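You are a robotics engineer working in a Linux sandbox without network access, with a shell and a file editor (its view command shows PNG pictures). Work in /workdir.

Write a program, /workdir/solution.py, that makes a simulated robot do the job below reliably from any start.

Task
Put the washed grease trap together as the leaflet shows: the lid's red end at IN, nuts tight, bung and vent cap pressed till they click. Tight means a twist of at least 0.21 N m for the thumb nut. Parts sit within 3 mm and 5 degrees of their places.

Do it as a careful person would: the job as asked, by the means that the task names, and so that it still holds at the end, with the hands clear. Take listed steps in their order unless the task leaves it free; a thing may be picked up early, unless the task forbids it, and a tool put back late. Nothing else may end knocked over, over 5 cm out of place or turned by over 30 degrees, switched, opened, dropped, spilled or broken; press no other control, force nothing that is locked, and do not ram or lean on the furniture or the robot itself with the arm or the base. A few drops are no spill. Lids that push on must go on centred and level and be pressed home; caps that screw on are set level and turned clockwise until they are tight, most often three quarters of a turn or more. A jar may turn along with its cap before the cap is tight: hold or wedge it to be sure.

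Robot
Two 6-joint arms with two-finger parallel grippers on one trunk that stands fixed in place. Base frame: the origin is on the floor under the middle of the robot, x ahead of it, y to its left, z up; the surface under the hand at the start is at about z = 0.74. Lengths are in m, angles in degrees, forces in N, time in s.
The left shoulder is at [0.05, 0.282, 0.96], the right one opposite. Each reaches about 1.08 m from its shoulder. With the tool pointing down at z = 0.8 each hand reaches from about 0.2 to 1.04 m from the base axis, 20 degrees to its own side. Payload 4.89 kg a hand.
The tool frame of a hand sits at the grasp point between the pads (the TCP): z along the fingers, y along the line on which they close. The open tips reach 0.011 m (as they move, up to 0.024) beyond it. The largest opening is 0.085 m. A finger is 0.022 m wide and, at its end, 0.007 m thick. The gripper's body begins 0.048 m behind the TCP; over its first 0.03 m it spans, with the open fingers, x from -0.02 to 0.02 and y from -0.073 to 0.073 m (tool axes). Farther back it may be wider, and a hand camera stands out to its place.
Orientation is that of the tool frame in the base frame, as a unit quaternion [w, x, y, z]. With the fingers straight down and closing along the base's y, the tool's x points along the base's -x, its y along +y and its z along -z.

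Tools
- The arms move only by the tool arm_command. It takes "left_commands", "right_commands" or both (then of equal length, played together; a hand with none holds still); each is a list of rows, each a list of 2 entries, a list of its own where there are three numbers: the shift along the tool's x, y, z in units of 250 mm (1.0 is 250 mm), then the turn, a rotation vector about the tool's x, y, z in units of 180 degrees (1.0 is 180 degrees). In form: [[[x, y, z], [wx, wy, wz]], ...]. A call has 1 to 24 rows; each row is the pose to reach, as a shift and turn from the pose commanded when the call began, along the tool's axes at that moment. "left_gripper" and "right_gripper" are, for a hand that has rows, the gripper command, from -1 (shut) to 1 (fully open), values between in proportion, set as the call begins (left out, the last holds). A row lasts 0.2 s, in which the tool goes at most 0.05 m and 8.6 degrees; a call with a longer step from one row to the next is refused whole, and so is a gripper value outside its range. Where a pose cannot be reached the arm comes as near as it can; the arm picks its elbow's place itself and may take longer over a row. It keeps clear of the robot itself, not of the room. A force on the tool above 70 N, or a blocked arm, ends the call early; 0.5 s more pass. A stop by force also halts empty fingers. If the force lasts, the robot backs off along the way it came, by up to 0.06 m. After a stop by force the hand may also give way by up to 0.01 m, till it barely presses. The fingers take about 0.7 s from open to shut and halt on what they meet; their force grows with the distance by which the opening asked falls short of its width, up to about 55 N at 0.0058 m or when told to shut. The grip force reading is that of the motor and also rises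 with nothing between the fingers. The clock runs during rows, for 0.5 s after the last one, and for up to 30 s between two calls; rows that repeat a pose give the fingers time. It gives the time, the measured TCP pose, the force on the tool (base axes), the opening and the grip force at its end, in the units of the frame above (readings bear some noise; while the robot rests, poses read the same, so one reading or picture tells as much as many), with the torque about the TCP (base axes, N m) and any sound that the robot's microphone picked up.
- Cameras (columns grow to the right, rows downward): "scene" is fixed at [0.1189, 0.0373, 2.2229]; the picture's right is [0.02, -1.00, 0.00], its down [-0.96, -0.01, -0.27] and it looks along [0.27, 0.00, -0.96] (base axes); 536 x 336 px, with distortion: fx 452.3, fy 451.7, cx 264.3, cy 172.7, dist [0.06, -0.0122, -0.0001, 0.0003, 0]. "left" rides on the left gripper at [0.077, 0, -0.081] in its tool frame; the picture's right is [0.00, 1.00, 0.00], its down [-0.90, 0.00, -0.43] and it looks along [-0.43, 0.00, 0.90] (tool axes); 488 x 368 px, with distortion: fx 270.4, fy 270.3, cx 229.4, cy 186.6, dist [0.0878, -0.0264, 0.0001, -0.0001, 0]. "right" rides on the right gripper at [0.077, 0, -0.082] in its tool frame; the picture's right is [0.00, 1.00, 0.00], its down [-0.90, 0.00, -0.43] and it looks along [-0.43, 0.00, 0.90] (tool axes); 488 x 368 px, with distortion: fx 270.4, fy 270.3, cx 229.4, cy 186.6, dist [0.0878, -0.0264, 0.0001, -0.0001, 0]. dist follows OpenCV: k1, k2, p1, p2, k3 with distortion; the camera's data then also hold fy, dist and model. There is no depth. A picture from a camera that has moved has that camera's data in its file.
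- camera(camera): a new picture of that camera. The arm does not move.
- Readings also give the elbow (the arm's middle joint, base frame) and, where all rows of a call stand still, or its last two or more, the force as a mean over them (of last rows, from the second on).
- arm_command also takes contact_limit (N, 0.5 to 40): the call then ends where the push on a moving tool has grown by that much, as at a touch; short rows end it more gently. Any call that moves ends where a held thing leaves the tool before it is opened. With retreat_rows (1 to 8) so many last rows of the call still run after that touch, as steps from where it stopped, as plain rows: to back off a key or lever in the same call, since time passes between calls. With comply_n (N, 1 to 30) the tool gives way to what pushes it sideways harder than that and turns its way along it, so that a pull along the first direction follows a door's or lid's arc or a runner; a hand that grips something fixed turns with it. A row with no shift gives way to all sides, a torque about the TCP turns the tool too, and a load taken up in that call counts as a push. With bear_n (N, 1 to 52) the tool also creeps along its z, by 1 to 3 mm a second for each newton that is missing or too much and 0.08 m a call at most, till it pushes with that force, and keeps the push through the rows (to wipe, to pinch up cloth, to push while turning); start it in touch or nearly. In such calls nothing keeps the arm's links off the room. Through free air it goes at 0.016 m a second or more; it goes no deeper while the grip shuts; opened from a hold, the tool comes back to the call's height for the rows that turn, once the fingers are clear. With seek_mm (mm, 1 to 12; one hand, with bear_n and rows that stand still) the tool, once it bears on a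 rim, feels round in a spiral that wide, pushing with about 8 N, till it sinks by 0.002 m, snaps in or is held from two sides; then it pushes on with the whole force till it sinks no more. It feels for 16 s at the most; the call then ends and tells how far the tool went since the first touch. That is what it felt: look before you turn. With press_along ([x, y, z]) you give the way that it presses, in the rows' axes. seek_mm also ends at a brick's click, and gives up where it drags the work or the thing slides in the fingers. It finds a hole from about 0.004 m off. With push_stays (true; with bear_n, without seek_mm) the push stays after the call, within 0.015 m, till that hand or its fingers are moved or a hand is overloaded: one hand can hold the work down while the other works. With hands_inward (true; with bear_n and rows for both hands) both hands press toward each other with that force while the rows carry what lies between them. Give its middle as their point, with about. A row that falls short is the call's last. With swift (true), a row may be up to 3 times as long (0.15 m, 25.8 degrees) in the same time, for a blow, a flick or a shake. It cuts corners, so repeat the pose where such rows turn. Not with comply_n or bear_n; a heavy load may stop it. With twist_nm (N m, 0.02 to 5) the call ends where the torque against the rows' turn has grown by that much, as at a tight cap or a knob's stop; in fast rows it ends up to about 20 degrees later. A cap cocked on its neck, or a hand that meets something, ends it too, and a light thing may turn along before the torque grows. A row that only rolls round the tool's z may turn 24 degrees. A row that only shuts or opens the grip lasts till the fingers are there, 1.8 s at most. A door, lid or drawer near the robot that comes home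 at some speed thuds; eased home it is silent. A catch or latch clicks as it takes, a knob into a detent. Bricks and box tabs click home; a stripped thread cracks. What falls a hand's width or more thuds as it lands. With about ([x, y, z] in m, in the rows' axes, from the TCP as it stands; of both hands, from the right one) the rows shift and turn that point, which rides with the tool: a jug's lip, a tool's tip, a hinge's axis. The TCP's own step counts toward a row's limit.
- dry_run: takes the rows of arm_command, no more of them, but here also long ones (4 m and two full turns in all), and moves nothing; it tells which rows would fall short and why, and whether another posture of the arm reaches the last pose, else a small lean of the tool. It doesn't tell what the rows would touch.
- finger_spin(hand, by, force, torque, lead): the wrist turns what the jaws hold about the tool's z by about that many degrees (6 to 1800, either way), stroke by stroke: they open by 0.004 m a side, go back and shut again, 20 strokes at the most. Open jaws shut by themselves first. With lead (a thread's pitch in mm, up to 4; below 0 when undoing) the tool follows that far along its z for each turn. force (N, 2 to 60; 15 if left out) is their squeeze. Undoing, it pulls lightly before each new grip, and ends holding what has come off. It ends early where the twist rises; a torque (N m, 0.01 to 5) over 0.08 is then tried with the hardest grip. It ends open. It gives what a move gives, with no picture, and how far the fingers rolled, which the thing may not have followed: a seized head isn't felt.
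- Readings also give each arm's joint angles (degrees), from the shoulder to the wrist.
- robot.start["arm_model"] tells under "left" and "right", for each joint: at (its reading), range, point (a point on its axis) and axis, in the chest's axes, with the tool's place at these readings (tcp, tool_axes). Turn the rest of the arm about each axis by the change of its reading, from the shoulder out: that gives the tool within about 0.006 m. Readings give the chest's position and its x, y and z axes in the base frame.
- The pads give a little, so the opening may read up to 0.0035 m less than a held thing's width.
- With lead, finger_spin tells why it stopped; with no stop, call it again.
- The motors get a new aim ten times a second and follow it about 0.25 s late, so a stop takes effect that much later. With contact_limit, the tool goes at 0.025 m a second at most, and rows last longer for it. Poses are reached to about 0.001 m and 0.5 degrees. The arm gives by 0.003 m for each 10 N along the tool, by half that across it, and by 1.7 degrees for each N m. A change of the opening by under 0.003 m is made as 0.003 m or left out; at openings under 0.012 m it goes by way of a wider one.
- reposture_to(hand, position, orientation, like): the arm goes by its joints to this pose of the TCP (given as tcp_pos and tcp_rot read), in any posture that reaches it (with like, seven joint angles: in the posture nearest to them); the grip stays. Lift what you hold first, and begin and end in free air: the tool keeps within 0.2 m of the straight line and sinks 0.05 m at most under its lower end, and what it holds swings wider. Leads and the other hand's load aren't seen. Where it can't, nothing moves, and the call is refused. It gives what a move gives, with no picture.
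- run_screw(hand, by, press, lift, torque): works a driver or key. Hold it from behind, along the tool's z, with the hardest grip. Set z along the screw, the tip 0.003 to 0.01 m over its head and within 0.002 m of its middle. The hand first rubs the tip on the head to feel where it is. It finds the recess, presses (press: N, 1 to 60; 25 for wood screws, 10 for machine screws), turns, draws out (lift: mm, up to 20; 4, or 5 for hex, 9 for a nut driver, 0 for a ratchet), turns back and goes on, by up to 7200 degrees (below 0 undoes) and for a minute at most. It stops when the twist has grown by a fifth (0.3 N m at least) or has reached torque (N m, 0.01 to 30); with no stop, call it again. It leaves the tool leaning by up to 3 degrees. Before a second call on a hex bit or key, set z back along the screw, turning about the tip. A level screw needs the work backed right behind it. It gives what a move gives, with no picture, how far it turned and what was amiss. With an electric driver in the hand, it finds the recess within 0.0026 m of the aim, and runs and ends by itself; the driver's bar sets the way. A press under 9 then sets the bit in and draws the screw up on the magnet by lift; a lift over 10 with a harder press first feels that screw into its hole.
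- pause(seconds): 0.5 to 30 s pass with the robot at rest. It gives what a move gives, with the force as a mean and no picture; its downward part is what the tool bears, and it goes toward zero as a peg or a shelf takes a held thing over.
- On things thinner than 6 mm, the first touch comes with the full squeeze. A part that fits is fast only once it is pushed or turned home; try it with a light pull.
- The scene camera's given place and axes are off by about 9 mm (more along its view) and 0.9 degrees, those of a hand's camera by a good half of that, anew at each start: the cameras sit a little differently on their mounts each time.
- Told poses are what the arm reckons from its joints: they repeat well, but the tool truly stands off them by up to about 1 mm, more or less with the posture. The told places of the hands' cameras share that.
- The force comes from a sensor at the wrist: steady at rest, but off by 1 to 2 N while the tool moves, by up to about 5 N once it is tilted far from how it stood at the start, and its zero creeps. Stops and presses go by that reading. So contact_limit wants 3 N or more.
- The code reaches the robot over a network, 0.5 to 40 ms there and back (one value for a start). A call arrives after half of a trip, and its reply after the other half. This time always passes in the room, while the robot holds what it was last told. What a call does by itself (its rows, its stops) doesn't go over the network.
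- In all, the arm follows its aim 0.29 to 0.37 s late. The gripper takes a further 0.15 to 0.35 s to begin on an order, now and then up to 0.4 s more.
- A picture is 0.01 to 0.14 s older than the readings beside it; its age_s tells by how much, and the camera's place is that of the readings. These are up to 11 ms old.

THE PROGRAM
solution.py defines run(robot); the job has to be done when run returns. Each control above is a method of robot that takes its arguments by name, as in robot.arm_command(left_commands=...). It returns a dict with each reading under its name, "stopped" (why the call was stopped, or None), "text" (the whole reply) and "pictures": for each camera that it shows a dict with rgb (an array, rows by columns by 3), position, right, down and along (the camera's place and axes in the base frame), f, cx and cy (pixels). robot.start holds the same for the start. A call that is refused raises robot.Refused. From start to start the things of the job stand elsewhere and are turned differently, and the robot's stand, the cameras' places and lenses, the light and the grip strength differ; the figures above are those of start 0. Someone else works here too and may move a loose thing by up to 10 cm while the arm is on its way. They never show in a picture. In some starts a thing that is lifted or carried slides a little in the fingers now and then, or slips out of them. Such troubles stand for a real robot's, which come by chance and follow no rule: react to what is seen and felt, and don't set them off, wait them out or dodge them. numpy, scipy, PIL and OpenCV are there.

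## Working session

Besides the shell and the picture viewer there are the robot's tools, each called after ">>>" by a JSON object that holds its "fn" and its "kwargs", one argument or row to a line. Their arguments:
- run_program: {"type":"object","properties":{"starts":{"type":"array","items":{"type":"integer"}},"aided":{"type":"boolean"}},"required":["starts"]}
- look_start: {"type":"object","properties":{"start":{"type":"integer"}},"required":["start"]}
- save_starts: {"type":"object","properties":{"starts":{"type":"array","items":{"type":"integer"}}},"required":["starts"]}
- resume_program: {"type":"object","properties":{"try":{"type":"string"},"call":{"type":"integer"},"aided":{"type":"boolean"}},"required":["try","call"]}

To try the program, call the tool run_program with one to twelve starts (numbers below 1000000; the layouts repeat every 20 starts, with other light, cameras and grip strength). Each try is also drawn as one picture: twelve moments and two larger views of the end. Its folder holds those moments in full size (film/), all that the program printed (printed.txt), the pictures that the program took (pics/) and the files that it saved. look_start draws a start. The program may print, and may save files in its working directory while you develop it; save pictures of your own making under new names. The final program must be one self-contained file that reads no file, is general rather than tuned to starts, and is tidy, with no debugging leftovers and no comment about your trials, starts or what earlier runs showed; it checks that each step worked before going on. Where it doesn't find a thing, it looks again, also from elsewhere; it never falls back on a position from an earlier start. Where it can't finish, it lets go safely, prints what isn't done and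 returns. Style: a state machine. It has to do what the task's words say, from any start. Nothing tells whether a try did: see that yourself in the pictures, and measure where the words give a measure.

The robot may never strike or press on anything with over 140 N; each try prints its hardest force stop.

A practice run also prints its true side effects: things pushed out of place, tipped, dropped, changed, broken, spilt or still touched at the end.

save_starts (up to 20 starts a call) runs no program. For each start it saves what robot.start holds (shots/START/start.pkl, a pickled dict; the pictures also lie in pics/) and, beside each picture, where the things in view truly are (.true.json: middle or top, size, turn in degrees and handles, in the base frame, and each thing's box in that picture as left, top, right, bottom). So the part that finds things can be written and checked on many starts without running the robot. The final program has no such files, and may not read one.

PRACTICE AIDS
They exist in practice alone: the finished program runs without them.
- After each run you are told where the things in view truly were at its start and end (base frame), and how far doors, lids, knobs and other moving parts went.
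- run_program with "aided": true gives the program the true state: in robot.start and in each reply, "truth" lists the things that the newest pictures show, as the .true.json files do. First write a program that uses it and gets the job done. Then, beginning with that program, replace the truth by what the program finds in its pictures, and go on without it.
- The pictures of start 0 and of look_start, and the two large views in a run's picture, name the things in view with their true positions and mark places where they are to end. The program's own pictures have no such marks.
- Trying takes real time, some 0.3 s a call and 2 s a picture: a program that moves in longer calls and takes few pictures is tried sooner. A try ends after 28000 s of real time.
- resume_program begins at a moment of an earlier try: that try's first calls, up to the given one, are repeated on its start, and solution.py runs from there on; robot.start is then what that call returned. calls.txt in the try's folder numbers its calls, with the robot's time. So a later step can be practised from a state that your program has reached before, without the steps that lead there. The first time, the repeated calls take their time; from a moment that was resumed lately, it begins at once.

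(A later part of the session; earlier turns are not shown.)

```bash
cd /workdir; grep -c FAIL /tmp/o1 /tmp/o2; wc -l src/*.py solution.py; ls runs | tail -20
```

```text
/tmp/o1:0
/tmp/o2:0
    99 src/10_head.py
   265 src/20_view.py
   204 src/30_parts.py
   167 src/40_search.py
   271 src/50_arm.py
   242 src/60_plan.py
   718 src/70_job.py
  2052 solution.py
  4018 total
021_start412
021_start414
021_start415
021_start418
021_start419
022_start408
023_start408
024_start408
025_start405
025_start408
025_start409
025_start412
025_start415
025_start419
026_start408
026_start415
026_start419
027_start408
028_start408
028_start414
```

```bash
cd /workdir; cat src/10_head.py src/20_view.py
```

```text
"""Puts the grease trap together with two arms and their hand cameras.

The job is a state machine whose states follow the leaflet: standpipe, hood, weir, baffles,
basket, lid, thumb nuts, bung and vent cap. Each part is found by its colour and outline,
picked up, measured in the hand, set in by feel and checked before the next one is begun.
Lengths are in metres and angles in degrees unless a name says otherwise.
"""
import enum
import functools
import itertools
from dataclasses import dataclass, replace

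import cv2
import numpy as np
from scipy import ndimage
from scipy.optimize import minimize
from scipy.spatial.transform import Rotation

HANDS = ("left", "right")
UP = np.array([0.0, 0.0, 1.0])
TABLE = 0.74


# ---------------------------------------------------------------------------------------------
# Frames
# ---------------------------------------------------------------------------------------------

def rot(axis, degrees):
    return Rotation.from_euler(axis, degrees, degrees=True).as_matrix()


def wrap(degrees):
    return (degrees + 180.0) % 360.0 - 180.0


def unit(v):
    return v / np.maximum(np.linalg.norm(v, axis=-1, keepdims=True), 1e-12)


class Frame:
    """A rigid placement: origin p and axes R (as columns)."""

    def __init__(self, p=(0.0, 0.0, 0.0), R=None):
        self.p = np.array(p, float)
        self.R = np.eye(3) if R is None else np.array(R, float)

    @classmethod
    def upright(cls, p, yaw=0.0):
        return cls(p, rot("z", yaw))

    def __matmul__(self, other):
        return Frame(self.p + self.R @ other.p, self.R @ other.R)

    def __call__(self, points):
        return np.asarray(points, float) @ self.R.T + self.p

    def local(self, points):
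        return (np.asarray(points, float) - self.p) @ self.R

    def inv(self):
        return Frame(-self.p @ self.R, self.R.T)

    def shifted(self, shift):
        return Frame(self.p + shift, self.R)

    def raised(self, height):
        return self.shifted(height * UP)

    def at_height(self, z):
        return self.raised(z - self.p[2])

    def nudged(self, step):
        """This frame moved by a shift and a rotation vector (radians) along its own axes."""
        return self @ Frame(step[:3], Rotation.from_rotvec(step[3:6]).as_matrix())

    @property
    def yaw(self):
        return float(np.degrees(np.arctan2(self.R[1, 0] - self.R[0, 1], self.R[0, 0] + self.R[1, 1])))

    @property
    def lean(self):
        return float(np.degrees(np.arccos(np.clip(self.R[2, 2], -1.0, 1.0))))


FINGERS_DOWN = Frame(R=np.diag([-1.0, 1.0, -1.0]))
CAMERA_IN_TOOL = Frame((0.077, 0.0, -0.0815), rot("y", -25.5) @ rot("z", 90.0))


def tool_at(p, yaw=0.0, pitch=0.0, roll=0.0):
    """A downward tool at p; a positive pitch swings the fingers away from the camera's side."""
    return Frame(p, rot("z", yaw) @ rot("y", -pitch) @ rot("x", roll)) @ FINGERS_DOWN


def tool_angles(tool):
    """Yaw, pitch and roll of a tool frame, as tool_at takes them."""
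    yaw, pitch, roll = Rotation.from_matrix(tool.R @ FINGERS_DOWN.R).as_euler("ZYX", degrees=True)
    return np.array([yaw, -pitch, roll])


# ---------------------------------------------------------------------------------------------
# Pictures and outline fitting
# ---------------------------------------------------------------------------------------------

GAMMA = 2.2
ANY = np.zeros(3)
BRIGHTER = np.full(3, 1.0 / 3.0)
BLUER = np.array([-0.6, 0.0, 0.6])
LESS_RED = np.array([-0.7, 0.7, 0.0])
DULLER = np.array([-0.7, 0.0, -0.3])


def log_colour(light):
    return np.log(255.0 * light ** (1.0 / GAMMA) + 12.0)


def box_corners(x, y, z):
    return np.array(list(itertools.product(x, y, z)), float)


def finger_tip(width):
    """How far the finger tips reach beyond the TCP at this opening."""
    return 0.0245 - 0.0571 + float(np.sqrt(0.0571 ** 2 - (width / 2.0 - 0.0054) ** 2))


def finger_hulls(width):
    """Convex pieces of both fingers and their linkages, in the tool frame."""
    half, tip = width / 2.0, finger_tip(width)
    pad = np.vstack([box_corners((-0.011, 0.011), (half, half + 0.008), (tip - 0.04, tip)),
                     box_corners((-0.011, 0.011), (half + 0.015,), (tip - 0.04, tip - 0.006))])
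    linkage = np.vstack([box_corners((-0.014, 0.014), (half, half + 0.034), (tip - 0.046,)),
                         box_corners((-0.014, 0.014), (half, half + 0.016), (tip - 0.037,)),
                         box_corners((-0.02, 0.02), (min(half, 0.012), 0.064 + 0.3 * half), (-0.075,))])
    return [piece * (1.0, side, 1.0) for piece in (pad, linkage) for side in (1.0, -1.0)]


class View:
    """One picture of a hand camera. `mount` is the camera's error, shared by all views of an arm."""

    def __init__(self, picture, mount, tool, width):
        self.told = self.told_place(picture)
        self.mount, self.tool, self.width = mount, tool, width
        self.focal = np.array([picture["f"], picture.get("fy", picture["f"])])
        self.centre = np.array([picture["cx"], picture["cy"]]) - 0.5
        self.distortion = np.array(picture.get("dist", np.zeros(5)), float)
        self.light = cv2.GaussianBlur((np.asarray(picture["rgb"], np.float32) / 255.0) ** GAMMA, (0, 0), 0.6)
        self.free = np.zeros(self.light.shape[:2], np.uint8)
        self.free[3:-3, 3:-3] = 1
        for piece in finger_hulls(width):
            self.hide(tool(piece), 3 if mount.any() else 22)

    @staticmethod
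    def told_place(picture):
        u, _, vt = np.linalg.svd(np.array([picture["right"], picture["down"], picture["along"]]).T)
        return Frame(picture["position"], u @ vt)

    @property
    def camera(self):
        return self.told.nudged(self.mount)

    def project(self, points, camera=None):
        q = (camera or self.camera).local(points)
        depth = np.maximum(q[..., 2], 1e-3)
        x, y = q[..., 0] / depth, q[..., 1] / depth
        r2 = np.minimum(x * x + y * y, 2.2)
        k1, k2, p1, p2, k3 = self.distortion
        gain = 1.0 + r2 * (k1 + r2 * (k2 + r2 * k3))
        bent = np.stack([x * (gain + 2.0 * p1 * y + 2.0 * p2 * x) + p2 * r2,
                         y * (gain + 2.0 * p2 * x + 2.0 * p1 * y) + p1 * r2], axis=-1)
        return np.clip(bent * self.focal + self.centre, -5000.0, 5000.0)

    def hide(self, corners, margin=3):
        """Takes the picture of a convex body out of the pixels that count."""
        pairs = np.array(list(itertools.combinations(range(len(corners)), 2)))
        shares = np.linspace(0.0, 1.0, 5)[:, None, None]
        points = (corners[pairs[:, 0]] * shares + corners[pairs[:, 1]] * (1.0 - shares)).reshape(-1, 3)
        points = points[self.camera.local(points)[:, 2] > 0.01]
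        if len(points) > 2:
            hull = cv2.convexHull(np.round(self.project(points)).astype(np.int32))
            cv2.fillConvexPoly(self.free, hull, 0)
            cv2.polylines(self.free, [hull], True, 0, 2 * margin)

    @staticmethod
    def lookup(image, pixels, interpolation=cv2.INTER_LINEAR):
        flat = pixels.reshape(-1, 2).astype(np.float32)
        padded = np.pad(flat, ((0, -len(flat) % 256 + 256), (0, 0))).reshape(-1, 256, 2)
        values = cv2.remap(image, padded, None, interpolation)
        return values.reshape((-1,) + image.shape[2:])[:len(flat)].reshape(pixels.shape[:-1] + image.shape[2:])

    def open_at(self, pixels):
        return self.lookup(self.free, pixels, cv2.INTER_NEAREST) > 0

    def colours(self, points):
        """The logarithmic colours at these points, and which of them are in sight."""
        pixels = self.project(points)
        return log_colour(self.lookup(self.light, pixels)), self.open_at(pixels)


@dataclass
class Outline:
    """Sample points on the edges of a body, with the edges' direction and the way out of the face.

    `key` tells how the colour changes outward across the edge; it is zero where any change will do.
    """
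    points: np.ndarray
    along: np.ndarray
    outward: np.ndarray
    key: np.ndarray

    def __add__(self, other):
        return Outline(*(np.concatenate([a, b]) for a, b in zip(vars(self).values(), vars(other).values())))

    def __getitem__(self, keep):
        return Outline(*(a[keep] for a in vars(self).values()))

    def facing(self, eye):
        """Which samples belong to a wall that the eye sees from outside."""
        return ((eye - self.points) * self.outward).sum(axis=1) > 0.0

    def placed(self, frame):
        return Outline(frame(self.points), self.along @ frame.R.T, self.outward @ frame.R.T, self.key)


def joined(outlines):
    return sum(outlines[1:], outlines[0])


def line(start, end, outward, key=ANY, step=0.004):
    start, end = np.array(start, float), np.array(end, float)
    count = max(2, round(np.linalg.norm(end - start) / step))
    shares = (np.arange(count)[:, None] + 0.5) / count
    return Outline(start + shares * (end - start), np.tile(unit(end - start), (count, 1)),
                   np.tile(np.array(outward, float), (count, 1)), np.tile(key, (count, 1)))


def rectangle(centre, half_x, half_y, key=ANY, step=0.004, corner=0.002):
    centre = np.array(centre, float)
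    sides = []
    for out, depth, reach in (((1, 0, 0), half_x, half_y), ((0, 1, 0), half_y, half_x)):
        for way in (np.array(out, float), -np.array(out, float)):
            span = np.cross(UP, way) * (reach - corner)
            sides.append(line(centre + way * depth - span, centre + way * depth + span, way, key, step))
    return joined(sides)


def circle(centre, radius, key=ANY, count=40):
    angles = np.arange(count) * 2.0 * np.pi / count
    outward = np.stack([np.cos(angles), np.sin(angles), np.zeros(count)], axis=1)
    return Outline(np.array(centre) + radius * outward, np.cross(UP, outward), outward, np.tile(key, (count, 1)))


def flanks(eye, radius, low, high, centre=(0.0, 0.0), key=ANY, step=0.003):
    """The two straight edges that an upright cylinder shows to the eye; none when seen from above."""
    axis = np.array([centre[0], centre[1], 0.0])
    toward = (eye - axis) * (1.0, 1.0, 0.0)
    share = radius / max(np.linalg.norm(toward), 1e-6)
    sides = []
    for side in (1.0, -1.0):
        out = unit(toward) * min(share, 1.0) + side * np.cross(UP, unit(toward)) * np.sqrt(max(1.0 - share ** 2, 0.0))
        sides.append(line(axis + radius * out + low * UP, axis + radius * out + high * UP, out, key, step))
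    both = joined(sides)
    return both[np.full(len(both.key), share < 0.7)]


@dataclass
class Match:
    """Where the edges of an outline were found in one view."""
    view: View
    points: np.ndarray
    normals: np.ndarray
    found: np.ndarray
    weights: np.ndarray

    def misses(self, frame, camera=None):
        return ((self.view.project(frame(self.points), camera) - self.found) * self.normals).sum(axis=1)


def edge_pixels(view, outline):
    """Pixels of an outline given in the base frame, with the picture's normals pointing outward."""
    pixels = view.project(outline.points)
    along = unit(view.project(outline.points + 1e-4 * outline.along) - pixels)
    normals = along[..., ::-1] * (1.0, -1.0)
    outward = view.project(outline.points + 1e-4 * outline.outward) - pixels
    return pixels, normals * np.where((normals * outward).sum(axis=-1, keepdims=True) < 0.0, -1.0, 1.0)


def contrast(change, key):
    """How strongly the logarithm of the colour changes in the way that the key asks for."""
    return np.where(key.any(axis=-1), (change * key).sum(axis=-1), np.sqrt((change ** 2).mean(axis=-1)))


def match(view, shape, frame, reach):
    """Looks for each edge sample within `reach` pixels across the edge."""
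    outline = shape(frame.local(view.camera.p))
    pixels, normals = edge_pixels(view, outline.placed(frame))
    seen = view.open_at(pixels) & view.open_at(pixels + 2.0 * normals) & view.open_at(pixels - 2.0 * normals)
    outline, pixels, normals = outline[seen], pixels[seen], normals[seen]
    offsets = np.arange(-reach - 2.75, reach + 2.8, 0.5)
    spots = pixels[:, None] + offsets[:, None] * normals[:, None]
    sideways = normals[:, None, ::-1] * (1.0, -1.0)
    light = sum(view.lookup(view.light, spots + k * sideways) for k in (-1.4, 0.0, 1.4)) / 3.0
    tone = log_colour(light)
    offsets, rise = offsets[:-3] + 0.75, light[:, 3:] - light[:, :-3]
    strength = np.maximum(contrast(tone[:, 3:] - tone[:, :-3], outline.key[:, None]), 0.0)
    peak = (strength == ndimage.maximum_filter1d(strength, 3, axis=1)) & view.open_at(spots[:, 1:-2])
    merit = peak * np.sqrt(strength) * np.exp(-0.5 * (offsets / (0.8 * reach)) ** 2) * (np.abs(offsets) <= reach)
    row, chosen = np.arange(len(pixels)), np.clip(merit.argmax(axis=1), 3, len(offsets) - 4)
    weights = np.clip((strength[row, chosen] - 0.02) / 0.05, 0.0, 1.0) * (merit[row, chosen] > 0.0)
    slope = (rise * rise[row, chosen][:, None]).sum(axis=-1)
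    best = np.where(np.abs(np.arange(len(offsets)) - chosen[:, None]) <= 2, slope, -1.0).argmax(axis=1)
    before, at, after = slope[row, best - 1], slope[row, best], slope[row, best + 1]
    offset = offsets[best] + 0.25 * np.clip((after - before) / np.maximum(2.0 * at - before - after, 1e-12), -1.0, 1.0)
    return Match(view, outline.points, normals, pixels + offset[:, None] * normals, weights)


@dataclass
class Fit:
    """A body's fitted frame; `score` is the share of its visible edge samples that lie on an edge."""
    frame: Frame
    score: float
    count: int


def leeway(x=0.0, y=0.0, z=0.0, roll=0.0, pitch=0.0, yaw=0.0):
    """How far a fit may take a frame from where it begins, along and about its own axes."""
    return np.array([x, y, z, *np.radians([roll, pitch, yaw])])


def fit(views, shape, frame, freedom, reaches=(8, 5, 3, 2, 2), mount_freedom=None):
    """Fits a shape to the views' edges. With `mount_freedom` the camera's mount error is fitted too."""
    free = freedom > 0.0
    scale = freedom[free] if mount_freedom is None else np.r_[freedom[free], mount_freedom]
    values = np.zeros(len(scale))
    if mount_freedom is not None:
        values[-6:] = views[0].mount / mount_freedom

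    def placed(values):
        step = np.zeros(6)
        step[free] = (values * scale)[:free.sum()]
        return frame.nudged(step)

    def misses(values, matches):
        body = placed(values)
        return np.concatenate([m.misses(body, None if mount_freedom is None
                                        else m.view.told.nudged(values[-6:] * mount_freedom)) for m in matches])

    for reach in reaches:
        matches = [match(view, shape, placed(values), reach) for view in views]
        weights = np.concatenate([m.weights for m in matches])
        if weights.sum() < 6.0:
            return Fit(frame, 0.0, len(weights))
        now = misses(values, matches)
        jacobian = np.stack([(misses(values + 1e-3 * e, matches) - now) / 1e-3 for e in np.eye(len(values))], axis=1)
        step = np.zeros(len(values))
        for width in np.geomspace(reach, 0.2 * reach, 8):
            trust = weights / (1.0 + ((now + jacobian @ step) / width) ** 2) ** 2 / (0.4 * reach) ** 2
            step = -np.linalg.solve((jacobian.T * trust) @ jacobian + np.eye(len(values)),
                                    (jacobian.T * trust) @ now + values)
        values = values + step
        if mount_freedom is not None:
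            views[0].mount[:] = values[-6:] * mount_freedom
    on_edge = weights * (np.abs(misses(values, matches)) < 1.0)
    return Fit(placed(values), float(on_edge.mean()), len(weights))
```

```bash
cd /workdir; cat src/30_parts.py src/40_search.py
```

```text
# ---------------------------------------------------------------------------------------------
# The parts
#
# Each part's frame lies under its middle. Plates and basket have their long side along y; tank
# and lid have x pointing from IN to OUT. An outline function gives the edges that an eye at the
# given point sees, and a stencil lists (tone, weight, points) that mark the part in a picture.
# ---------------------------------------------------------------------------------------------

RIM_TOP, LID_SEAT, LID_TOP, STUD_TOP = 0.1425, 0.1405, 0.0037, 0.158
STUDS = ((0.11, 0.094), (-0.11, -0.094), (-0.11, 0.094), (0.11, -0.094))
PLATE_HALF, PLATE_TOP, WEIR_TAB, WEIR_SHOULDER = 0.0804, 0.130, 0.0178, 0.0803


def far_side(outline, eye):
    return outline[~outline.facing(eye)]


def near_side(outline, eye):
    return outline[outline.facing(eye)]


def gasket_outline(eye):
    edges = rectangle((0.0, 0.0, RIM_TOP), 0.1536, 0.1018, BRIGHTER, 0.006)
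    edges.points[edges.facing(eye), 2] -= 0.001
    return edges


def seen_through_rim(outline, eye):
    """The part of an outline inside the tank that its walls leave in sight."""
    rise = (RIM_TOP - outline.points[:, 2:]) / (eye[2] - outline.points[:, 2:])
    crossing = outline.points + (eye - outline.points) * rise
    return outline[(np.abs(crossing[:, :2]) < (0.134, 0.079)).all(axis=1) | (rise[:, 0] < 0.0)]


def stub_outline(eye):
    return seen_through_rim(circle((0.095, 0.0, 0.0553), 0.0107, BRIGHTER, 24), eye)


def empty_tank_outline(eye):
    return gasket_outline(eye) + stub_outline(eye)


def lid_outline(eye):
    return joined([rectangle((0.0, 0.0, LID_TOP), 0.1548, 0.103, ANY, 0.008),
                   circle((-0.1, 0.0, LID_TOP), 0.0186, count=20),
                   rectangle((-0.0654, -0.0602, LID_TOP), 0.0172, 0.014, LESS_RED),
                   rectangle((0.0654, -0.0602, LID_TOP), 0.0172, 0.014, -BLUER)])


def pipe_outline(eye):
    return (circle((0.0, 0.0, 0.064), 0.0198, -BRIGHTER) + circle((0.0, 0.0, 0.064), 0.0159, BRIGHTER)
            + flanks(eye, 0.02, 0.004, 0.058))


def hood_outline(eye):
    return (far_side(circle((0.0, 0.0, 0.0458), 0.0249), eye) + near_side(circle((0.0, 0.0, 0.0), 0.0247), eye)
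            + flanks(eye, 0.0247, 0.004, 0.04))


def nut_outline(eye):
    return (far_side(circle((0.0, 0.0, 0.016), 0.0129, BLUER), eye) + circle((0.0, 0.0, 0.016), 0.0032, BRIGHTER, 16)
            + near_side(circle((0.0, 0.0, 0.0065), 0.0135, BLUER), eye))


def bung_outline(eye):
    return (far_side(circle((0.0, 0.0, 0.021), 0.023, LESS_RED), eye)
            + near_side(circle((0.0, 0.0, 0.0075), 0.0235, LESS_RED), eye))


def cap_outline(eye):
    return joined([far_side(circle((0.0, 0.0, 0.0222), 0.0128, -BLUER), eye),
                   near_side(circle((0.0, 0.0, 0.0), 0.0125, -BLUER), eye),
                   flanks(eye, 0.0127, 0.003, 0.019, key=-BLUER)])


def ridge(eye, start, end, z, free_ends):
    """A plate's narrow top face from y = start to y = end. It looks thinner from afar, and from the
    side it is lighter than the plate's mirroring face."""
    half = 0.0015 * (1.0 - min(abs(eye[2] - z), 0.3))
    key = DULLER if abs(eye[0]) > 0.02 else ANY
    sides = [line((side * half, start + 0.002, z), (side * half, end - 0.002, z), (side, 0.0, 0.0), key)
             for side in (1.0, -1.0)]
    return joined(sides + [line((-0.0008, y, z), (0.0008, y, z), (0.0, np.sign(y), 0.0), key, 0.0002)
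                           for y in free_ends])


def baffle_outline(eye):
    return ridge(eye, -PLATE_HALF, PLATE_HALF, PLATE_TOP, (-PLATE_HALF, PLATE_HALF))


def weir_outline(eye):
    edges = ridge(eye, -WEIR_TAB, WEIR_TAB, PLATE_TOP, (-WEIR_TAB, WEIR_TAB))
    shoulders = (ridge(eye, WEIR_TAB + 0.006, PLATE_HALF, WEIR_SHOULDER, (PLATE_HALF,))
                 + ridge(eye, -PLATE_HALF, -WEIR_TAB - 0.006, WEIR_SHOULDER, (-PLATE_HALF,)))
    return edges + shoulders


def basket_outline(eye):
    handle = rectangle((0.0, 0.0, 0.0935), 0.00685, 0.0293, LESS_RED, 0.003)
    handle.points[handle.facing(eye), 2] = 0.0832
    return handle + rectangle((0.0, 0.0, 0.0548), 0.0362, 0.0803, DULLER, 0.005, 0.006)


def ring(radius, z, centre=(0.0, 0.0)):
    return circle((*centre, z), radius, count=12).points


def border(half_x, half_y, z, centre=(0.0, 0.0), step=0.03):
    return rectangle((*centre, z), half_x, half_y, step=step, corner=0.0).points


def stripe(start, end, z):
    return line((0.0, start, z), (0.0, end, z), UP, step=0.005).points


def disc_stencil(tone, radius, z):
    return ((tone, 1.0, np.vstack([ring(0.45 * radius, z), ring(0.75 * radius, z)])),
            (tone, -1.0, ring(1.25 * radius + 0.008, z)))


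@dataclass(frozen=True, eq=False)
class Body:
    """A small round part as a solid, to know it again when it has fallen and lies anyhow."""
    tone: str
    pieces: tuple               # convex pieces as (radius, height) from the foot up; the fingers take the first
    bores: tuple                # radius and height of the openings that look dark
    tilts: tuple                # of its axis, in the ways that it can come to rest

    def hulls(self):
        return [np.vstack([circle((0.0, 0.0, z), radius, count=24).points for radius, z in piece])
                for piece in self.pieces]

    @functools.cache
    def lying(self, tilt):
        """Its frame when it rests with its top tilted towards x and its middle over the origin."""
        points, turn = np.vstack(self.hulls), rot("y", tilt)
        return Frame((-turn[0, 2] * points[:, 2].max() / 2.0, 0.0, -(points @ turn[2]).min()), turn)


@dataclass(frozen=True, eq=False)
class Kind:
    """What a kind of part looks like and how it is held."""
    name: str
    outline: object
    stencil: tuple
    size: tuple                 # half length, half width and height
    period: float = 0.0         # the turn after which it looks the same; 0 for round parts
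    foot: float = 0.0           # how high over the table it stands while it waits
    grip_height: float = 0.0    # of the TCP over its foot
    grip_width: float = 0.0
    grip_turn: float = 0.0      # of the tool against the part's frame
    opening: float = 0.0        # of the fingers on their way to it
    body: Body = None

    @property
    def release_opening(self):
        return self.grip_width + 0.013


TANK = Kind("tank", gasket_outline,
            (("dark", 1.0, border(0.147, 0.095, RIM_TOP)), ("dark", -0.8, border(0.166, 0.114, RIM_TOP))),
            (0.155, 0.103, STUD_TOP), period=180.0)
STUD = Kind("stud", None, (), (0.003, 0.003, STUD_TOP))
WALL = Kind("wall", None, (), (0.8, 0.2, 1.2), period=180.0)
LEAFLET = Kind("leaflet", None, (), (0.1, 1.0, 0.28), period=180.0)
RACK = Kind("rack", None, (("yellow", 1.0, np.vstack([ring(r, 0.02) for r in np.arange(0.015, 0.07, 0.008)])),),
            (0.075, 0.075, 0.036))
PIPE = Kind("standpipe", pipe_outline,
            (("light", 1.0, ring(0.018, 0.064)), ("light", -0.6, ring(0.009, 0.064)), ("grey", -0.5, ring(0.036, 0.064))),
            (0.02, 0.02, 0.064), grip_height=0.058, grip_width=0.039, opening=0.06,
            body=Body("grey", (((0.0198, 0.0), (0.0198, 0.064)),), (), (0.0, 90.0)))
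HOOD = Kind("hood", hood_outline, disc_stencil("grey", 0.025, 0.047) + (("light", -0.5, ring(0.018, 0.047)),),
            (0.025, 0.025, 0.048), grip_height=0.040, grip_width=0.05, opening=0.07,
            body=Body("dull", (((0.0249, 0.0), (0.0249, 0.045), (0.022, 0.048)),), ((0.0215, 0.0),),
                      (0.0, 90.0, 180.0)))
WEIR = Kind("weir", weir_outline,
            (("ridge", 0.3, stripe(-0.017, 0.017, PLATE_TOP)), ("ridge", 0.35, stripe(0.024, 0.08, WEIR_SHOULDER)),
             ("ridge", 0.35, stripe(-0.08, -0.024, WEIR_SHOULDER))),
            (0.0015, PLATE_HALF, PLATE_TOP), period=180.0, foot=0.006,
            grip_height=0.122, grip_width=0.003, grip_turn=90.0, opening=0.022)
BAFFLE = replace(WEIR, name="baffle", outline=baffle_outline, stencil=(("ridge", 1.0, stripe(-0.08, 0.08, PLATE_TOP)),))
BASKET = Kind("basket", basket_outline,
              (("red", 1.0, border(0.003, 0.026, 0.092, step=0.008)), ("red", -1.0, border(0.018, 0.042, 0.092, step=0.012)),
               ("grey", 0.3, border(0.03, 0.07, 0.055))),
              (0.0365, 0.0805, 0.095), period=180.0, grip_height=0.094, grip_width=0.014, grip_turn=90.0, opening=0.04)
LID = Kind("lid", lid_outline,
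           (("red", 0.35, ring(0.008, LID_TOP, (-0.064, -0.06))), ("blue", 0.35, ring(0.008, LID_TOP, (0.064, -0.06))),
            ("grey", 0.3, border(0.145, 0.093, LID_TOP)), ("grey", -0.3, border(0.168, 0.116, LID_TOP))),
           (0.155, 0.103, 0.049), period=360.0, grip_height=0.046, grip_width=0.016, opening=0.045)
NUT = Kind("thumb nut", nut_outline, disc_stencil("yellow", 0.013, 0.016),
           (0.014, 0.014, 0.016), grip_height=0.027, grip_width=0.027, opening=0.045,
           body=Body("yellow", (((0.0135, 0.0065), (0.0135, 0.016)), ((0.006, 0.0), (0.006, 0.0065))),
                     ((0.003, 0.0), (0.003, 0.016)), (0.0, 40.0, 90.0, 180.0)))
BUNG = Kind("bung", bung_outline, disc_stencil("red", 0.023, 0.021),
            (0.024, 0.024, 0.021), grip_height=0.031, grip_width=0.047, opening=0.068,
            body=Body("red", (((0.0235, 0.0075), (0.0235, 0.021)), ((0.018, 0.0), (0.018, 0.0075))), (),
                      (0.0, 90.0, 180.0)))
CAP = Kind("vent cap", cap_outline, disc_stencil("blue", 0.0125, 0.024),
           (0.013, 0.013, 0.025), grip_height=0.029, grip_width=0.0255, opening=0.045,
           body=Body("blue", (((0.0128, 0.0), (0.0128, 0.0215), (0.009, 0.025)),), ((0.008, 0.0),),
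                     (0.0, 90.0, 180.0)))


# ---------------------------------------------------------------------------------------------
# Searching pictures for parts
# ---------------------------------------------------------------------------------------------

WORK_AREA = np.array([[0.16, -0.50], [0.95, 0.78]])


def ramp(value, low, high):
    return np.clip((value - low) / (high - low), 0.0, 1.0)


def tone_pictures(view):
    """How far each pixel has each of the tones that stencils ask for, judged against the table's colour."""
    colour = log_colour(view.light)
    sample = colour[view.free > 0][::7]
    blueness = sample[:, 2] - sample[:, 0]
    r, g, b = np.moveaxis(colour - np.median(sample[blueness > 0.6 * np.percentile(blueness, 90)], axis=0), -1, 0)
    red, yellow = ramp(r - g, 0.5, 0.75), ramp(1.5 * g - b - 0.5 * r, 0.25, 0.6)
    grey = ramp(r - b, 0.1, 0.22) * (1.0 - red) * (1.0 - yellow)
    whiteness = np.minimum(r, b + 0.3)
    thin = cv2.morphologyEx(whiteness, cv2.MORPH_TOPHAT, cv2.getStructuringElement(cv2.MORPH_ELLIPSE, (9, 9)))
    return {"red": red, "yellow": yellow, "blue": ramp(b - r, 0.15, 0.35), "grey": grey,
            "table": ramp(-np.abs(r - b), -0.2, -0.12), "dull": ramp(r - b, 0.07, 0.17) * (1.0 - red) * (1.0 - yellow),
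            "dark": ramp(-g, 0.15, 0.45) * ramp(r - b, 0.0, 0.15), "light": grey * ramp(r, 0.3, 0.55),
            "ridge": cv2.dilate(ramp(thin, 0.06, 0.2), np.ones((2, 2), np.uint8))}


class Search:
    """Slides stencils over a part of the table, on which the views' tones are laid out by height."""

    def __init__(self, views, area=WORK_AREA, pixel=0.003):
        self.views, self.pixel = views, pixel
        self.tones = [tone_pictures(view) for view in views]
        self.x, self.y = np.meshgrid(*(np.arange(low, high, pixel) for low, high in area.T), indexing="ij")
        self.layers = {}

    def layer(self, tone, z):
        if (tone, z) not in self.layers:
            points = np.stack([self.x, self.y, np.full_like(self.x, z)], axis=-1)
            total, count = np.zeros(self.x.shape, np.float32), np.zeros(self.x.shape, np.float32)
            for view, tones in zip(self.views, self.tones):
                pixels = view.project(points)
                seen = view.open_at(pixels)
                total += seen * view.lookup(tones[tone], pixels)
                count += seen
            self.layers[tone, z] = total / np.maximum(count, 1.0)
        return self.layers[tone, z]

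    def places(self, kind, least, count=6, level=None, turn=3.0):
        """The best places for this kind of part, as (score, frame), the best first."""
        level = TABLE + kind.foot if level is None else level
        rows, columns = self.x.shape
        pad = int(0.25 / self.pixel)
        layers = [np.pad(self.layer(tone, round(level + points[0, 2], 4)), pad) for tone, _, points in kind.stencil]
        best, best_yaw = np.zeros((rows, columns), np.float32), np.zeros((rows, columns))
        for yaw in np.arange(0.0, max(kind.period, turn), turn):
            score = np.zeros_like(best)
            for layer, (_, weight, points) in zip(layers, kind.stencil):
                shifts = np.round((points @ rot("z", yaw).T)[:, :2] / self.pixel).astype(int) + pad
                score += weight / len(shifts) * sum(layer[i:i + rows, j:j + columns] for i, j in shifts)
            best_yaw[score > best] = yaw
            best = np.maximum(best, score)
        found = []
        while len(found) < count and best.max() > least:
            cell = np.unravel_index(best.argmax(), best.shape)
            frame = Frame.upright((self.x[cell], self.y[cell], level), best_yaw[cell])
            found.append((float(best[cell]), frame))
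            local = frame.local(np.stack([self.x, self.y, self.x], axis=-1))
            best[(np.abs(local[..., :2]) < np.array(kind.size[:2]) + 0.012).all(axis=-1)] = 0.0
        return found

    def blobs(self, kind, level, count=8):
        """Places where something has the colour and about the size of a small round part."""
        radius, tone = kind.size[0], kind.body.tone
        reach, z = np.hypot(radius, kind.size[2] / 2.0), min(radius, 0.6 * kind.size[2])
        stencil = ((tone, 1.0, np.vstack([ring(0.3 * radius, z), ring(0.6 * radius, z)])), (tone, -1.0, ring(reach + 0.01, z)))
        blob = replace(kind, stencil=stencil, size=(reach, reach, kind.size[2]))
        return [frame for _, frame in self.places(blob, 0.25, count, level)]

    @property
    def bare(self):
        return self.layer("table", TABLE) > 0.7

    def left_end(self):
        """How far to the left the table reaches."""
        return float(self.y[0, self.bare.mean(axis=0) > 0.15].max(initial=0.0))

    def clear_spots(self, middle, count=6):
        """Places with much bare table around them, near the middle and not behind it, as (cost, frame)."""
        room = ndimage.distance_transform_edt(np.pad(self.bare, 1))[1:-1, 1:-1] * self.pixel
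        cost = 200.0 * np.maximum(0.1 - room, 0.0) + 30.0 * np.hypot(self.x - middle[0], self.y - middle[1])
        cost[(room < 0.045) | (self.x > middle[0] + 0.08)] = np.inf
        spots = []
        while len(spots) < count and np.isfinite(cost.min()):
            cell = np.unravel_index(cost.argmin(), cost.shape)
            spots.append((float(cost[cell]), Frame((self.x[cell], self.y[cell], TABLE))))
            cost[np.hypot(self.x - self.x[cell], self.y - self.y[cell]) < 0.09] = np.inf
        return spots


class Cutout:
    """The surroundings of a place in one view, enlarged. `marks` run from -1 to 1 with a part's tone."""
    SIZE = 128

    def __init__(self, view, kind, place):
        middle = place((0.0, 0.0, kind.size[0]))
        span = (max(kind.size) + 0.06) * view.focal[0] / np.linalg.norm(middle - view.camera.p)
        self.view, self.camera, self.body = view, view.camera, kind.body
        self.scale, self.corner = self.SIZE / span, view.project(middle) - span / 2.0
        pixels = self.corner + np.stack(np.meshgrid(*[np.arange(self.SIZE)] * 2), axis=-1) / self.scale
        self.marks = (2.0 * view.lookup(tone_pictures(view)[kind.body.tone], pixels) - 1.0) * view.open_at(pixels)

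    def covered(self, hulls, pose):
        mask = np.zeros(self.marks.shape, np.uint8)
        for hull in hulls:
            pixels = (self.view.project(pose(hull), self.camera) - self.corner) * self.scale
            pixels -= (0.4 * self.scale + 0.5) * unit(pixels - pixels.mean(axis=0))
            cv2.fillConvexPoly(mask, cv2.convexHull(np.round(16.0 * pixels).astype(np.int32)), 1, shift=4)
        return mask > 0

    def merit(self, pose):
        """How well the body's silhouette and its dark openings in this pose agree with the picture."""
        eye, inside = pose.local(self.camera.p), self.covered(self.body.hulls, pose)
        total = self.marks[inside].sum()
        for radius, z in self.body.bores:
            facing = unit(eye - z * UP)[2] * (1.0 if z else -1.0)
            if facing > 0.2:
                pixels = self.view.project(pose([ring(radius - 0.0015, z), ring(radius + 0.0018, z)]), self.camera)
                bore, rim = log_colour(self.view.lookup(self.view.light, pixels)).max(axis=-1)
                total += 0.45 * facing * inside.sum() * (ramp(rim - bore, 0.0, 0.25).mean() - 0.55)
        return total

    def contrast(self, pose):
        inside = self.covered(self.body.hulls, pose)
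        around = ndimage.binary_dilation(inside, iterations=8) & ~inside
        return (self.marks[inside].sum() / max(inside.sum(), 1) - self.marks[around].sum() / max(around.sum(), 1)) / 2.0


def how_it_lies(views, kind, place):
    """Fits a small round part's silhouettes near a place; gives the best fit of all its ways to rest, and the tilt."""
    body, cutouts = kind.body, [Cutout(view, kind, place) for view in views]

    def stand(values):
        return Frame.upright(place((0.001 * values[0], 0.001 * values[1], 0.0)), 3.0 * values[2])

    def misfit(values, tilt):
        return -sum(cutout.merit(stand(values) @ body.lying(tilt)) for cutout in cutouts)

    def settled(values, tilt, stride):
        options = {"initial_simplex": values + stride * np.vstack([np.zeros(3), np.eye(3)]), "maxfev": 60}
        return minimize(misfit, values, (tilt,), "Nelder-Mead", options=options)

    results = []
    for tilt in body.tilts:
        starts = [np.array([0.0, 0.0, heading]) for heading in np.arange(0.0, 120.0, 15.0 if tilt % 180.0 else 120.0)]
        rough = sorted((settled(start, tilt, 6.0) for start in starts), key=lambda result: result.fun)
        results += [(settled(result.x, tilt, 2.0), tilt) for result in rough[:3]]
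    best, tilt = min(results, key=lambda result: result[0].fun)
    score = np.mean([cutout.contrast(stand(best.x) @ body.lying(tilt)) for cutout in cutouts])
    return Fit(stand(best.x), float(score), len(views)), tilt


def settle_on(views, kind, frame, reaches=(8, 5, 3, 2, 2)):
    """Fits a part that stands level, from a place that is right to some millimetres."""
    return fit(views, kind.outline, frame, leeway(0.006, 0.006, yaw=2.0 if kind.period else 0.0), reaches)
```

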